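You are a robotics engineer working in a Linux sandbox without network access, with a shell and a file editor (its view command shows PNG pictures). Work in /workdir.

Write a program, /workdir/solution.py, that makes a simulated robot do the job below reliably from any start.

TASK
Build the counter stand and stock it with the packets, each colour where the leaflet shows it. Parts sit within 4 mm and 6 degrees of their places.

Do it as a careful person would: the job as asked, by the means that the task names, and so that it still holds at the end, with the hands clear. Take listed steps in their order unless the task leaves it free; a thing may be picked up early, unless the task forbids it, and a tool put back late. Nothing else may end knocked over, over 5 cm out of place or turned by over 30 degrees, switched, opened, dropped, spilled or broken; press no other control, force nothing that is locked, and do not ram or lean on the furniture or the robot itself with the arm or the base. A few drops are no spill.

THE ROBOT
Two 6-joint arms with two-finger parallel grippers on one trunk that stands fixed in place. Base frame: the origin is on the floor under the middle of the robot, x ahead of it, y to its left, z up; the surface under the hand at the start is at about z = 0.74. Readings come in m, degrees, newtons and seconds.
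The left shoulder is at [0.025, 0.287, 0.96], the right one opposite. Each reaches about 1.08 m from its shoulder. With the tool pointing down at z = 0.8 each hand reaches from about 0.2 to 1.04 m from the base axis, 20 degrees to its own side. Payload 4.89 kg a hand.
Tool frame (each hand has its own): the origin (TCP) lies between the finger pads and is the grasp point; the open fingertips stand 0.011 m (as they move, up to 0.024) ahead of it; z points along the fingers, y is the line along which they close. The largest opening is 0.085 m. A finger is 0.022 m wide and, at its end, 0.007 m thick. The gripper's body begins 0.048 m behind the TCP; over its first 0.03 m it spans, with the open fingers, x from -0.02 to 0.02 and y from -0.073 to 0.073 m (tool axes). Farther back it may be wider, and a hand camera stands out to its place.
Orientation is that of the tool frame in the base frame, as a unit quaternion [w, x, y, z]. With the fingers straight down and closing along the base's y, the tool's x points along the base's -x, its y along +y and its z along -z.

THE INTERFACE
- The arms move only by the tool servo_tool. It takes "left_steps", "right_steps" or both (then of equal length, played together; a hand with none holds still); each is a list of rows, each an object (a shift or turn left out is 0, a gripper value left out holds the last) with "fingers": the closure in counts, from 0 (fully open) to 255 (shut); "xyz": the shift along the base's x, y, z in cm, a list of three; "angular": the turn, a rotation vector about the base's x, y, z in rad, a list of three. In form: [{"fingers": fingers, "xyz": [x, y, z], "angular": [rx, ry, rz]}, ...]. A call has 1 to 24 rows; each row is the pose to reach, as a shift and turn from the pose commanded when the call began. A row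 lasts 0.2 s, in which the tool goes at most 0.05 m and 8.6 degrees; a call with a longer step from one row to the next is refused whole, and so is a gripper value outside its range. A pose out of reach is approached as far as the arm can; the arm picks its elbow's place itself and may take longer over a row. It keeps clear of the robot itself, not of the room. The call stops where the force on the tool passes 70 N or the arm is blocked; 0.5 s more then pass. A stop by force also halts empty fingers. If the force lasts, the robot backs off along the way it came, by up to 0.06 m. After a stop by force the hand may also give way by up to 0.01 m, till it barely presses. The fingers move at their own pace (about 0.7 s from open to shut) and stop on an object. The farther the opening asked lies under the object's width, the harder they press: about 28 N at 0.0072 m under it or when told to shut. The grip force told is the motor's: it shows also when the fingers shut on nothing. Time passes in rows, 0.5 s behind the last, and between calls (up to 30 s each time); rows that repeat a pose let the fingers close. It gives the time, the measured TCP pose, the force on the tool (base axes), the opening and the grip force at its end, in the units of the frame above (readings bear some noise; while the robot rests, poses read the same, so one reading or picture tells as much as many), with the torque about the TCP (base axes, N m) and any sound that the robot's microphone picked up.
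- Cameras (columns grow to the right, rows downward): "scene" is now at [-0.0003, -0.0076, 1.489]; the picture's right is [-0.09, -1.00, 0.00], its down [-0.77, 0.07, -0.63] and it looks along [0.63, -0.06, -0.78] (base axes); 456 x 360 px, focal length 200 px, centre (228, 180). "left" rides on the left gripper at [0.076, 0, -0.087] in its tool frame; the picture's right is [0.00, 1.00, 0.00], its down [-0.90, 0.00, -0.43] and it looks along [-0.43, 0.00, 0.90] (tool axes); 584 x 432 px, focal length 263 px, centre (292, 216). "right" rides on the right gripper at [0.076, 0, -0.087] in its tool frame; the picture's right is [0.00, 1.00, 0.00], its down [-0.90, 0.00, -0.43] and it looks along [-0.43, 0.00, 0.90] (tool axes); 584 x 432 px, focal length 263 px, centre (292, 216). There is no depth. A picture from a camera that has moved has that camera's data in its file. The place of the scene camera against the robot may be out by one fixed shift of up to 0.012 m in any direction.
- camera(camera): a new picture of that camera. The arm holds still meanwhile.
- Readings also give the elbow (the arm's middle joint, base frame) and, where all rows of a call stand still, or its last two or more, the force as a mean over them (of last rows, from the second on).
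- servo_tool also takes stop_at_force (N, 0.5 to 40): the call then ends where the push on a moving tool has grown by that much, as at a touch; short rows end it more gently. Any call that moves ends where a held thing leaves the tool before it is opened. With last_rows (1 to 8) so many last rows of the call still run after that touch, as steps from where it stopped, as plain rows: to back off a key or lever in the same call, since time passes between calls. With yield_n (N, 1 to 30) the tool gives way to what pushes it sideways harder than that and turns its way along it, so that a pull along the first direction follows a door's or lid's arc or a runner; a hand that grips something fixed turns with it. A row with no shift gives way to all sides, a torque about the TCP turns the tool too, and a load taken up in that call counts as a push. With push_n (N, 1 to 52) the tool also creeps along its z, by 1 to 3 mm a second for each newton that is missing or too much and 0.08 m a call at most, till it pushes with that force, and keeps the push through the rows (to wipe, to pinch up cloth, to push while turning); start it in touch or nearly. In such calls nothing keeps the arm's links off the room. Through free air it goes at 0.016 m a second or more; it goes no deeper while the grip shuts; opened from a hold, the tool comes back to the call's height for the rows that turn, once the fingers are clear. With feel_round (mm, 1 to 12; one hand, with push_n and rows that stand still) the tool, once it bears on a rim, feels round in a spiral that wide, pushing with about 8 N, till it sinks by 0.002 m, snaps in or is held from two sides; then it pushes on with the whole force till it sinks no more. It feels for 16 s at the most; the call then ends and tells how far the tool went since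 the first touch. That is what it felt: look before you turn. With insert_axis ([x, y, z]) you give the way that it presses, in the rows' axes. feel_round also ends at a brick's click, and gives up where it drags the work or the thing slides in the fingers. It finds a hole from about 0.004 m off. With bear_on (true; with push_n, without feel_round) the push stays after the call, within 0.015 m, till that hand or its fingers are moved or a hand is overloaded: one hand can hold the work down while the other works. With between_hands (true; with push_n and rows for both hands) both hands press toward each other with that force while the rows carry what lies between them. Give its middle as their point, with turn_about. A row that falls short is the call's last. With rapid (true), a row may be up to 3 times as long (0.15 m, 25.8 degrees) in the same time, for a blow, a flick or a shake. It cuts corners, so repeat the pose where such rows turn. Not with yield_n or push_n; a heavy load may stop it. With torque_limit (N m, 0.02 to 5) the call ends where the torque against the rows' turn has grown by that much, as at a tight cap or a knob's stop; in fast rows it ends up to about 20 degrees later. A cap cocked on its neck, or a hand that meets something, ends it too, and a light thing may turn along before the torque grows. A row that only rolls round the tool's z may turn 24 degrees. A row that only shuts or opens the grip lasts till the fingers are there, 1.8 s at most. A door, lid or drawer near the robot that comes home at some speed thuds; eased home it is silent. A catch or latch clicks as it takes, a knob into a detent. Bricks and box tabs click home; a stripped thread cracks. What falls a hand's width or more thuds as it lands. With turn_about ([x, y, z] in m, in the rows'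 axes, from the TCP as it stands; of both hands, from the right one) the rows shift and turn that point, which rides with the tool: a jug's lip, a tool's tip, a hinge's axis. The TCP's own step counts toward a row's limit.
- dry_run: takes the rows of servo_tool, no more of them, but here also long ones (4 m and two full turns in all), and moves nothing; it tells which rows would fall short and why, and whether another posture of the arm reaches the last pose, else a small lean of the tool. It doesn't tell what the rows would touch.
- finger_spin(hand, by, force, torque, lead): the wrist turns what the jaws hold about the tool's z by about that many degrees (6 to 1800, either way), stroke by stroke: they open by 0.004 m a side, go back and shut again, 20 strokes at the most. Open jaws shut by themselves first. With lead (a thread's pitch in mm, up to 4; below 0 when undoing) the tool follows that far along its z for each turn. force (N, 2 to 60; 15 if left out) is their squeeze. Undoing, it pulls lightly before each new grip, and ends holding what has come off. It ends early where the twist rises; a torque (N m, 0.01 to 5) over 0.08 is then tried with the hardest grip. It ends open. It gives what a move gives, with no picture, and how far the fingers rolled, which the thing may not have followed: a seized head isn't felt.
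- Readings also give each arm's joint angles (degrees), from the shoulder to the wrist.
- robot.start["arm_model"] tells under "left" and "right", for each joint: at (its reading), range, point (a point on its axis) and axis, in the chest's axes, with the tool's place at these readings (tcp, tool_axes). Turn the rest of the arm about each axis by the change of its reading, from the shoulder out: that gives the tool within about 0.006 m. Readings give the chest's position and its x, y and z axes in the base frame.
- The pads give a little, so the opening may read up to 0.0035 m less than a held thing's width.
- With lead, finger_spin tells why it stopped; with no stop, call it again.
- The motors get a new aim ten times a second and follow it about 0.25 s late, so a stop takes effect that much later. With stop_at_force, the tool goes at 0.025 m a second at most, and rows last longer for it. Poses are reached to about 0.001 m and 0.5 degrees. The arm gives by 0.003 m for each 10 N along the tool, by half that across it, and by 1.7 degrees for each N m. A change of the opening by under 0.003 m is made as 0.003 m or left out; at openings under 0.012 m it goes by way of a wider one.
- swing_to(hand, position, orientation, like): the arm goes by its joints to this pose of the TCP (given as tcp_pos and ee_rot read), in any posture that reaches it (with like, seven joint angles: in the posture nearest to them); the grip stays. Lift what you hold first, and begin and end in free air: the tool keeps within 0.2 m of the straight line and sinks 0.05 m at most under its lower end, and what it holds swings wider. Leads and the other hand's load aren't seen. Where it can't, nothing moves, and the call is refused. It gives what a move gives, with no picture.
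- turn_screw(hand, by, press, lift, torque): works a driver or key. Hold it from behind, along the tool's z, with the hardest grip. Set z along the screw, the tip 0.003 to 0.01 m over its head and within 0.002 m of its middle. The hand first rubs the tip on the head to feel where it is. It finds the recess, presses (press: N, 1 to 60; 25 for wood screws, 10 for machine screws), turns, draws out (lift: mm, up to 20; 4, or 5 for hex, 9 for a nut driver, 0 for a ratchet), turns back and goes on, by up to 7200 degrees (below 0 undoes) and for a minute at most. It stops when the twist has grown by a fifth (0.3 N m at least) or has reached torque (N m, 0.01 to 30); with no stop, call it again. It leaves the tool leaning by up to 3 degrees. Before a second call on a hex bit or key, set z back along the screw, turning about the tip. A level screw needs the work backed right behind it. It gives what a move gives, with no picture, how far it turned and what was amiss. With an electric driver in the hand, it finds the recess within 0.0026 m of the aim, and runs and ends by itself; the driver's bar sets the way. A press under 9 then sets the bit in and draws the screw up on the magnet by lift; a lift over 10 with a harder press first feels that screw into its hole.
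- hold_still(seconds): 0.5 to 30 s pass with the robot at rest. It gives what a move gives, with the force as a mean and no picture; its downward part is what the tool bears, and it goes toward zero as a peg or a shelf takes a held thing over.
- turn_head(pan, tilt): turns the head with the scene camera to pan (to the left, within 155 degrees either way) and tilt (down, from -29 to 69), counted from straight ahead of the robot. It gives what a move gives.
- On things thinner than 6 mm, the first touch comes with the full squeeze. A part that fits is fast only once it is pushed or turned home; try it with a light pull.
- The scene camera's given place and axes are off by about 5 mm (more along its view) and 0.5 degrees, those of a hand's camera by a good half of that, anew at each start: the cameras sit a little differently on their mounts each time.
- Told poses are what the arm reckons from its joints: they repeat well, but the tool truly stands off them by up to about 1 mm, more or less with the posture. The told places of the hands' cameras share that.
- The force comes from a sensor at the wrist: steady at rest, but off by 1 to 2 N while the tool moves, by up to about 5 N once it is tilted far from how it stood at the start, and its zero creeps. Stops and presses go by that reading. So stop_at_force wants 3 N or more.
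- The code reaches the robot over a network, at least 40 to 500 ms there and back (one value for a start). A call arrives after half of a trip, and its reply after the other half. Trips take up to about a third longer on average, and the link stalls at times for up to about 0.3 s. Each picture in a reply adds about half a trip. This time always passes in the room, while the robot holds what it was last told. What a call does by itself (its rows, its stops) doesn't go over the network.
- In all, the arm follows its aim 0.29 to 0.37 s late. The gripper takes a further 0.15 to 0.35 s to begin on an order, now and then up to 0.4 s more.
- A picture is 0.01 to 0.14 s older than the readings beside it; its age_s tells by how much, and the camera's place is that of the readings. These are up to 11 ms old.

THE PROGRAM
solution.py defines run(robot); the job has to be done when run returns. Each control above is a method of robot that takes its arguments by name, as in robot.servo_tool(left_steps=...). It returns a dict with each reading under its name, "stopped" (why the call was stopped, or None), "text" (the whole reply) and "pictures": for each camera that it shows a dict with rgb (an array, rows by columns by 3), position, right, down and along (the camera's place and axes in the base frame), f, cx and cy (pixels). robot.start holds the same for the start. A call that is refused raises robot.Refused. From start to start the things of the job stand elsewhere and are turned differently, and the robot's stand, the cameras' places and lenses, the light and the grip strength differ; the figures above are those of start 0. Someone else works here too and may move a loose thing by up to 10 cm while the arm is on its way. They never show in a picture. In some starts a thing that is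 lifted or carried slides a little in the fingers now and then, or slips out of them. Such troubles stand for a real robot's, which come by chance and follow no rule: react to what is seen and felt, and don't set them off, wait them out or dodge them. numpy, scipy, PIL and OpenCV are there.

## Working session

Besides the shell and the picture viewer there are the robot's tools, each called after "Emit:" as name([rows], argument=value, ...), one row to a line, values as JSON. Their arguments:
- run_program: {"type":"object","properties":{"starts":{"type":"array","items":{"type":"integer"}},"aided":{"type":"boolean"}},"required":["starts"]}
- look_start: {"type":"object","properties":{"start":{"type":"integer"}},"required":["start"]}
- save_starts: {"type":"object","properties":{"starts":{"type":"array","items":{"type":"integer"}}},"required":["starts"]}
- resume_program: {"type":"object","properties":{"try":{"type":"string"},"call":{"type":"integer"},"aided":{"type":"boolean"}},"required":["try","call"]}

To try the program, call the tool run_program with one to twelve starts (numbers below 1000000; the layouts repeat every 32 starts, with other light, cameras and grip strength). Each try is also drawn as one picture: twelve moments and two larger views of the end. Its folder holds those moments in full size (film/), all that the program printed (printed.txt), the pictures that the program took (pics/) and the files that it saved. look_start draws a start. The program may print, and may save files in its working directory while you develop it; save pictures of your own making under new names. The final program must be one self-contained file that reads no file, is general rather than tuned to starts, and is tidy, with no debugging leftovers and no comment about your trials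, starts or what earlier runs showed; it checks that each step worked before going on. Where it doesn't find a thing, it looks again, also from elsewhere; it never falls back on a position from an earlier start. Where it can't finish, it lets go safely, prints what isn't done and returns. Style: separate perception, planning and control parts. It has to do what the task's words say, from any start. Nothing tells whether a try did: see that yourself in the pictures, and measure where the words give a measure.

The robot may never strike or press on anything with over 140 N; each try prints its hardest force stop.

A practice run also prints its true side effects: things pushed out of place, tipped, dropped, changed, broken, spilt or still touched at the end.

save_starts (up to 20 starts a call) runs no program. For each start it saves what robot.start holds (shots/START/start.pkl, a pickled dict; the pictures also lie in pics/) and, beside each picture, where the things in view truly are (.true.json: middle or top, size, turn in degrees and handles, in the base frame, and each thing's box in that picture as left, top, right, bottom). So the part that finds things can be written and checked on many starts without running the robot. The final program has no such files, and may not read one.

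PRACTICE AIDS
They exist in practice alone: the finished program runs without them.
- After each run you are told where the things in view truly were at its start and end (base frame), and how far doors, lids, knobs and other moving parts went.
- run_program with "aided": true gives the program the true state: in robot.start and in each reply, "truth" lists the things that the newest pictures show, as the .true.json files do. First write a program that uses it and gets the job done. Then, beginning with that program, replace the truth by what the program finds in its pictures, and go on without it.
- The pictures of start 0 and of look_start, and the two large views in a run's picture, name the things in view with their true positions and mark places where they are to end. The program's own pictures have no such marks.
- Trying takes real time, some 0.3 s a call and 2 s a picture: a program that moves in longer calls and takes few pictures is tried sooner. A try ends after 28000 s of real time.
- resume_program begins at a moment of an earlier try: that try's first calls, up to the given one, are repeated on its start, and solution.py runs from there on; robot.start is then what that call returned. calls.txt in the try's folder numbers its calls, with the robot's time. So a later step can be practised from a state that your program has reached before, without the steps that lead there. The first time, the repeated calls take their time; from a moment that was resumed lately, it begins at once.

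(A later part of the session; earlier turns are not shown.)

```bash
cd /workdir/dev; cat dbg.py devlib.py t5.py
```

```text
# ---- development hooks
import pickle as _pk, time as _time, traceback as _tb
np.set_printoptions(precision=2,suppress=True,linewidth=200)
_n=[0]; _calls=[0]; _logf=open('log.txt','w'); _rd={}
def log(*a): print('%6.1f #%d'%(_rd.get('t',0),_calls[0]),*a,file=_logf,flush=True)
def mmdeg(T):
    v=untwist(T); return np.r_[v[:3]*1000,np.degrees(v[3:])]
def xyzy(T): return '(%.1f %.1f %.1f yaw %.1f lean %.1f)'%(*(T[:3,3]*1000),yaw_of(T if T[2,2]>-0.01 else T@DOWN),lean_of(T if T[2,2]>-0.01 else T@DOWN))
class _Robot:
    def __init__(s,r):
        s.r=r; s.start=dict(r.start); s.last=None
        if 'arm_model' not in s.start: s.start['arm_model']=_AM
    def __getattr__(s,k):
        f=getattr(s.r,k)
        def g(**kw):
            _calls[0]+=1; s.last=f(**kw)
            if 't' in s.last: _rd['t']=s.last['t']
            return s.last
        return g
_ci=Crew.__init__
def _ci2(self,robot,scene): _ci(self,_Robot(robot),scene)
Crew.__init__=_ci2
def _bodies(scene):
    L=scene.bodies()
    names={id(b):k.name for k,b in scene.mounted.items()}
    return [dict(shape=[k for k,v in globals().items() if v is b.shape and k.isupper()] or [b.shape.blocks],pose=b.pose,parent=b.parent is not None,holder=b.holder,place=names.get(id(b)),colour=b.shape.name) for b in L]
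_look=Crew.look
def _look2(self,hand):
    v=_look(self,hand); r=self.robot.last; o=self.other(hand)
    p=dict(r['pictures'][hand.name])
    _pk.dump(dict(p=p,name=hand.name,tools=self.tools,opening=hand.opening,other=o.arm.spheres(o.pose,o.opening),error=hand.camera.error,truth=r.get('truth'),t=_rd.get('t'),bodies=_bodies(self.scene),corner=self.scene.corner),open('v%03d_%s.pkl'%(_n[0],hand.name),'wb'))
    v.number=_n[0]; v.truth=r.get('truth'); log('   view',_n[0],hand.name); _n[0]+=1
    return v
Crew.look=_look2
_play=Hand.play
def _play2(h,poses,fingers=None,**o):
    try: return _play(h,poses,fingers,**o)
    finally:
        extra=[l for l in h.readings['text'].split('\n') if not l.startswith(('t:','left_','right_','chest','head','left joints','right joints','truth'))]
        d=(h.pose[:3,3]-poses[-1][:3,3])*1000
        log(' ',h.name[0].upper(),len(poses),'f',fingers,o or '',xyzy(h.pose),'d',d,'F',np.array(h.readings[h.name+'_force']),*(['M',h.readings[h.name+'_ft_torque']] if o else []),'w %.1f'%(h.opening*1000),'g',h.readings[h.name+'_finger_force'],*extra)
Hand.play=_play2
_fit=fit; _quiet=[0]
def fit(fr,views,*a,**k):
    before={b:b.pose for b in fr}; t=_time.process_time(); _fit(fr,views,*a,**k)
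    if _quiet[0]: return
    log('   fit',[getattr(v,'number','?') for v in views],'%.1fs'%(_time.process_time()-t),*[(c.name,mmdeg(c.error)) for c in k.get('cameras',())])
    for b in [b for b in fr if len(fr)<4 or b.holder or b.parent is None or b.matched<.6 and b.seen>20 or max(abs(mmdeg(inverse(before[b])@b.pose)))>.7 or b is list(fr)[-1]]: log('      ',b.shape.name,b.holder or '',xyzy(b.pose),'by',mmdeg(inverse(before[b])@b.pose),'seen',b.seen,'m %.2f'%b.matched)
_fp=find_parts
def find_parts(shape,G,play,views,*a,**k):
    _quiet[0]+=1; t=_time.process_time()
    try: F=_fp(shape,G,play,views,*a,**k)
    finally: _quiet[0]-=1
    log('   find',shape.name,[getattr(v,'number','?') for v in views],'%.1fs'%(_time.process_time()-t),[(xyzy(b.pose),round(b.matched,2)) for b in F],'guesses',[round(float(g[0]),2) for g in G]); return F
_fw=fit_widely
def fit_widely(b,play,views,*a,**k):
    _quiet[0]+=1; t=_time.process_time(); p=b.pose
    try: _fw(b,play,views,*a,**k)
    finally: _quiet[0]-=1
    log('   wide',[getattr(v,'number','?') for v in views],'%.1fs'%(_time.process_time()-t),b.shape.name,b.holder or '',xyzy(b.pose),'by',mmdeg(inverse(p)@b.pose),'seen',b.seen,'m %.2f'%b.matched)
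def _trace(cls,*names):
    for n in names:
        def w(f,n):
            def g(*a,**k):
                log(n.upper(),*[getattr(x,'name',None) or getattr(getattr(x,'shape',None),'name','') for x in a[1:]])
                try: return f(*a,**k)
                except Exception as e: log('  !!',n,repr(e)); raise
            return g
        setattr(cls,n,w(getattr(cls,n),n))
for _c in ('Survey','Builder','Stocker'):
    if _c in globals(): _trace(globals()[_c],*[n for n,f in vars(globals()[_c]).items() if callable(f) and not isinstance(f,staticmethod) and n[0]!='_' and n not in ('seats','ways','tool_for','watch','first_of','furnish','look_out','plan','squeeze','measure','lower','let_go','confirm','choose')])
_trace(Crew,'park','withdraw')
_print=print
def print(*a,**k):
    _print(*a,**k)
    if 'file' not in k: _print('%6.1f #%d PRINT'%(_rd.get('t',0),_calls[0]),*a,file=_logf,flush=True)
_fpk=find_packets
def find_packets(shape,views,*a,**k):
    F=_fpk(shape,views,*a,**k); log('   find',shape.name,[getattr(v,'number','?') for v in views],[xyzy(b.pose) for b in F[:5]]); return F
_fy=film_yaw
def film_yaw(b,vs):
    y=_fy(b,vs); log('   film yaw',y); return y
_AM={'left': {'at': [14.87, 7.41, 0.0, 99.16, 106.62, 89.96, 14.88], 'range': [[-170.0, 170.0], [-95.0, 112.0], [0.0, 0.0], [2.0, 164.0], [-66.0, 273.0], [-170.0, 170.0], [-175.0, 175.0]], 'point': [[0.06, 0.42, 0.0], [0.0246, 0.2866, 0.0], [0.0246, 0.2866, 0.0], [0.1112, 0.3992, 0.4215], [0.4743, 0.3027, 0.3097], [0.4417, 0.18, 0.3097], [0.5385, 0.1542, 0.2098]], 'axis': [[0.0, 0.0, -1.0], [0.2566, 0.9665, 0.0], [0.0, 0.0, 0.0], [0.2566, 0.9665, 0.0], [-0.2566, -0.9665, 0.0], [0.9665, -0.2566, 0.001], [-0.0008, 0.0009, 1.0]], 'slides': [False, False, False, False, False, False, False], 'tcp': [0.5386, 0.1541, 0.0677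], 'tool_axes': [[-1.0, -0.0001, -0.0008], [-0.0001, 1.0, -0.0009], [0.0008, -0.0009, -1.0]]}, 'right': {'at': [-13.54, 0.81, 0.0, 98.01, 98.82, 89.99, -13.55], 'range': [[-170.0, 170.0], [-95.0, 112.0], [0.0, 0.0], [2.0, 164.0], [-66.0, 273.0], [-170.0, 170.0], [-175.0, 175.0]], 'point': [[0.06, -0.42, 0.0], [0.0923, -0.2858, 0.0], [0.0923, -0.2858, 0.0], [0.0675, -0.4146, 0.425], [0.4441, -0.5053, 0.3648], [0.4738, -0.3818, 0.3648], [0.571, -0.4052, 0.2648]], 'axis': [[0.0, 0.0, 1.0], [0.2341, 0.9722, 0.0], [0.0, 0.0, 0.0], [0.2341, 0.9722, 0.0], [-0.2341, -0.9722, 0.0], [-0.9722, 0.2341, 0.0], [0.0, 0.0002, -1.0]], 'slides': [False, False, False, False, False, False, False], 'tcp': [0.571, -0.4051, 0.1228], 'tool_axes': [[-1.0, -0.0002, 0.0], [-0.0002, 1.0, 0.0002], [0.0, 0.0002, -1.0]]}}
_cs=Survey.check_stand
def _cs2(self):
    _cs(self); log('   STAND',*['%s %d/%.2f %s;'%(p.name,b.seen,b.matched,mmdeg(inverse(p.seat_like(b.pose))@b.pose).round(1).tolist()) for p,b in self.scene.mounted.items()])
Survey.check_stand=_cs2
import pickle,glob,sys,os,json,time
_src=''.join(open(f).read() for f in sorted(glob.glob('/workdir/dev/p[0-9]_*.py')))
open('/tmp/allsrc.py','w').write(_src)
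exec(compile(_src,'/tmp/allsrc.py','exec'))
np.set_printoptions(precision=2,suppress=True,linewidth=170)
M0=shift(0.0763,0,-0.0866); M0[:3,:3]=Rotation.from_matrix([[0,-0.90264,-0.4304],[1,0,0],[0,-0.4304,0.90264]]).as_matrix()
def mmdeg(T):
    v=untwist(T); return np.r_[v[:3]*1000,np.degrees(v[3:])]
def oldview(f,cam):
    d=pickle.load(open(f,'rb')); v=View(cam,d); return View(cam,d,v.told@inverse(MOUNT),0.0852)
def draw(view,bodies,sc=2.0,rot=True,crop=None,mask=True):
    im=np.clip(view.image,0,255).astype(np.uint8)[:,:,::-1].copy()
    if mask:
        c,_=cv2.findContours(view.free,cv2.RETR_LIST,cv2.CHAIN_APPROX_NONE); cv2.drawContours(im,c,-1,(255,120,0),1)
    im=cv2.resize(im,None,fx=sc,fy=sc,interpolation=cv2.INTER_CUBIC)
    for b in bodies:
        if b.shape.tint is None: continue
        m=match_edges(b,view,bodies,2)
        if m is None: continue
        e,_=edge_errors(m,b,view); px=view.project(apply(b.pose_with(view.tools),m.points))
        for p,ee,w in zip(px,e,m.weights):
            cv2.circle(im,tuple(np.round(((p+0.5)*sc-0.5)*16).astype(int)),12,(0,255,0) if abs(ee)<1.2 and w>.15 else (255,0,255),-1,cv2.LINE_AA,4)
    if crop is not None:
        c=((view.project(np.array(crop[0]))+.5)*sc).astype(int); h=int(crop[1]*sc)
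        im=cv2.copyMakeBorder(im,h,h,h,h,0)[max(c[1],0):max(c[1],0)+2*h,max(c[0],0):max(c[0],0)+2*h]
    return np.ascontiguousarray(im[::-1,::-1]) if rot else im
def sheet(ims,out='/workdir/dev/a.png',c=None):
    n=len(ims); c=c or (1 if n==1 else (2 if n<=4 else 3 if n<=9 else 4))
    h=max(i.shape[0] for i in ims); w=max(i.shape[1] for i in ims)
    M=np.zeros((h*((n+c-1)//c),w*c,3),np.uint8)
    for i,im in enumerate(ims): M[i//c*h:i//c*h+im.shape[0],i%c*w:i%c*w+im.shape[1]]=im
    cv2.imwrite(out,M)
def ortho(view,T,x0,x1,y0,y1,sc=4,grid=10):
    """picture rectified on the plane z=0 of T, mm; right=+x, up=+y"""
    xs=np.arange(x0,x1,1/sc); ys=np.arange(y1,y0,-1/sc); X,Y=np.meshgrid(xs,ys)
    P=np.stack([X,Y,0*X],-1)*MM
    im=np.clip(view.sample(view.project(apply(T,P))),0,255).astype(np.uint8)[:,:,::-1].copy()
    for x in range(int(np.ceil(x0/grid))*grid,int(x1),grid):
        u=int((x-x0)*sc); cv2.line(im,(u,0),(u,8),(0,255,255),1)
        if x%(2*grid)==0: cv2.putText(im,str(x),(u-10,20),0,0.35,(0,255,255))
        for y in range(int(np.ceil(y0/grid))*grid,int(y1),grid): cv2.circle(im,(u,int((y1-y)*sc)),1,(255,255,0),-1)
    for y in range(int(np.ceil(y0/grid))*grid,int(y1),grid):
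        if y%(2*grid)==0: cv2.putText(im,str(y),(2,int((y1-y)*sc)+4),0,0.35,(0,255,255))
    return im
def edge_report(body,views,others=(),sways=None,reach=3,minn=8):
    """3D offset of each straight model edge"""
    acc={}
    for v in views:
        m=match_edges(body,v,list(others)+[body],reach)
        if m is None: continue
        e,J=edge_errors(m,body,v); jb=J[body]
        cr=body.shape.creases
        for p,ee,j,w in zip(m.points,e,jb,m.weights):
            if w<.3: continue
            d=np.abs(cr[:,0]-p).sum(1) if len(cr) else np.array([1]); k=d.argmin()
            if d[k]>1e-7: continue
            t=cr[k,1]; ax=np.abs(t).argmax()
            if np.abs(t[ax])<0.99999: continue
            o=[i for i in range(3) if i!=ax]
            acc.setdefault(('xyz'[o[0]],round(p[o[0]]*1000,1),'xyz'[o[1]],round(p[o[1]]*1000,1)),[]).append((j[o[0]]*MM,j[o[1]]*MM,-ee))
    for k in sorted(acc):
        A=np.array(acc[k])
        if len(A)<minn: continue
        w=np.ones(len(A))
        for it in range(6):
            N=A[:,:2].T@(A[:,:2]*w[:,None])+np.eye(2)*0.3; s=np.linalg.solve(N,A[:,:2].T@(A[:,2]*w)); w=1/(1+((A[:,:2]@s-A[:,2])/.5)**2)
        sd=np.sqrt(np.diag(np.linalg.inv(N)))*.5
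        print('%s=%6.1f -> %7.2f (%.2f)  %s=%6.1f -> %7.2f (%.2f) n=%d'%(k[0],k[1],k[1]+s[0],sd[0],k[2],k[3],k[3]+s[1],sd[1],len(A)))
def loadviews(run,idx=None,cams=None):
    d=glob.glob('/workdir/runs/%03d_*'%run)[0] if isinstance(run,int) else (run if '/' in run else '/workdir/runs/%s_start%s'%tuple(run.split(':')))
    cams=cams or {'left':Camera('left'),'right':Camera('right')}; out={}
    for f in sorted(glob.glob(d+'/v[0-9][0-9][0-9]_*.pkl')):
        i=int(os.path.basename(f)[1:4])
        if idx is not None and i not in idx: continue
        q=pickle.load(open(f,'rb')); v=View(cams[q['name']],q['p'],q.get('tools') or {q['name']:q['tool']},q['opening'],q.get('other',())); v.truth=q['truth']; v.number=i; v.raw=q['p']['rgb']; v.error=q['error']; v.q=q; out[i]=v
        cams[q['name']].error=q['error']
    return out,cams
def bodies_at(v):
    out=[]
    for d in v.q['bodies']:
        sh=d['shape'][0]; sh=globals()[sh] if isinstance(sh,str) else {p.name:p for p in PACKETS}.get(d.get('colour')) or Shape('x',solids=sh)
        b=Body(sh,d['pose'],out[0] if d['parent'] else None,d['holder']); b.place=d['place']; b.colour=d.get('colour'); out.append(b)
    return out
def raw(v,sc=1.0,rot=True):
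    im=cv2.resize(v.raw[:,:,::-1].copy(),None,fx=sc,fy=sc,interpolation=cv2.INTER_CUBIC if sc>1 else cv2.INTER_AREA)
    im=np.ascontiguousarray(im[::-1,::-1]) if rot else im
    cv2.putText(im,str(v.number),(3,14),0,.5,(0,255,255)); return im
def truth_bodies(things):
    out={k:[] for k in ('base','side','shelf','post','header','packet')}
    for t in {(t['name'],tuple(t['centre'])):t for t in things}.values():
        n=t['name']; c=t['centre']; z=t.get('foot_top_z',[0.744])[0]
        if n=='stand base': out.setdefault('base',[]).append(Body(BASE,upright(c[0],c[1],0.74,t['yaw']+90)))
        if n=='stepped side': out.setdefault('side',[]).append(Body(SIDE,upright(c[0],c[1],z,t['yaw']+90)))
        if n=='pocket shelf': out.setdefault('shelf',[]).append(Body(SHELF,upright(c[0],c[1],z,t['yaw']+90)))
        if n=='sign post': out.setdefault('post',[]).append(Body(POST,upright(c[0],c[1],z,0)))
        if n=='header sign': out.setdefault('header',[]).append(Body(HEADER,upright(c[0],c[1],z,t['yaw']+90)))
        if n=='shop packet': out.setdefault('packet',[]).append(t)
    return out
def start_truth(s):
    return [t for c in ('scene','left','right') for t in json.load(open(f'/workdir/shots/{s%32}/pics/000_{c}.true.json'))['things']]
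class FakeRobot:
    def __init__(s,n): s.start=pickle.load(open(f'/workdir/shots/{n%32}/start.pkl','rb'))
def world_at(run,i):
    """scene and crew as they were at view i"""
    V,cams=loadviews(run,[i]); v=V[i]; B=bodies_at(v)
    scene=Scene(); crew=Crew(FakeRobot(int(run.split(':')[1])),scene); scene.corner=v.q['corner']; scene.base=B[0]
    byname={p.name:p for p in ASSEMBLY}
    for b in B[1:]:
        if b.shape.tint is None:
            scene.fixtures.append(b)
            if b.shape is LEAFLET: scene.leaflet=b
            if b.shape is PACKET_TRAY: scene.packet_tray=b
        elif b.place:
            pl=byname.get(b.place) or next(p for p in pockets([[b.shape]*3]*3) if p.name==b.place)
            scene.mounted[pl]=b
        else: scene.loose.append(b)
    for h in crew.hands:
        T=v.q['tools'][h.name]; x,y,z,w=Rotation.from_matrix(T[:3,:3]).as_quat()
        h.readings[h.name+'_tcp_pos']=T[:3,3].tolist(); h.readings[h.name+'_ee_rot']=[w,x,y,z]; h.aim=T
        h.load=next((b for b in scene.loose if b.holder==h.name),None)
    return scene,crew,v
def desc(m):
    t=m.grasp.tool; return '%s h%.0f t%.0f c%.0f'%('L' if m.arm.shoulder[1]>0 else 'R',yaw_of(t@DOWN),lean_of(t@DOWN),m.grasp.cost)
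def xyzy(T): return '(%.1f %.1f %.1f yaw %.1f lean %.1f)'%(*(T[:3,3]*1000),yaw_of(T if T[2,2]>-0.01 else T@DOWN),lean_of(T if T[2,2]>-0.01 else T@DOWN))
def why(space_bodies,spheres):
    r=sorted((round(Space([b],{}).clearance(spheres)*1000,1),b.shape.name) for b in space_bodies); return r[:3]
exec(open('/workdir/dev/devlib.py').read())
class FakeRobot:
    def __init__(s,n): s.start=pickle.load(open(f'/workdir/shots/{n}/start.pkl','rb'))
def world(s):
    T=truth_bodies(start_truth(s)); scene=Scene(); crew=Crew(FakeRobot(s),scene); sv=Survey(crew)
    h=T['header'][0]; scene.corner=h.pose[:2,3]+[-.575,-.312]; scene.base=T['base'][0]
    for k in ('shelf','side','header','post'): scene.loose+=sorted(T[k],key=lambda b:b.pose[1,3])
    sv.furnish([Body(ROOM,shift(*scene.corner,TABLE)),Body(TRUNK,shift())])
    for t in T['packet']:
        b=Body(PACKETS[0],upright(*t['centre'][:2],t['centre'][2]-.009,wrap(t['yaw']+90,90))); b.t=t; scene.loose.append(b)
    return scene,crew,sv
def desc(m):
    t=m.grasp.tool; return '%s h%.0f t%.0f c%.0f'%('L' if m.arm.shoulder[1]>0 else 'R',yaw_of(t@DOWN),lean_of(t@DOWN),m.grasp.cost)
if __name__=='__main__':
  for s in map(int,sys.argv[1:]):
    scene,crew,sv=world(s); B=Builder(crew,sv); t0=time.time(); o=''
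    for place in ASSEMBLY:
        bs=[b for b in scene.loose if b.shape is place.shape]
        if not bs: continue
        body=bs[0]
        m=B.plan(body,place)
        if m is None:
            o+=' NO '+place.name
            B.take=lambda b,m:print('take',desc(m)); B.set_down=lambda r:print('down',r[:3,3],yaw_of(r),lean_of(r))
            B.relay(body,place)
        scene.mount(place,body,place.pose)
    t1=time.time()
    S=Stocker(crew,sv); S.examine=lambda b:None
    P=pockets([[PACKETS[0]]*3]*3)
    for b,place in zip([b for b in scene.loose],P):
        m=S.plan(b,place); o+=' | '+(desc(m) if m else 'NONE %s %s'%(place.name,b.t))
    print(s,'%.1f %.1f'%(t1-t0,time.time()-t1),o,flush=True)
```

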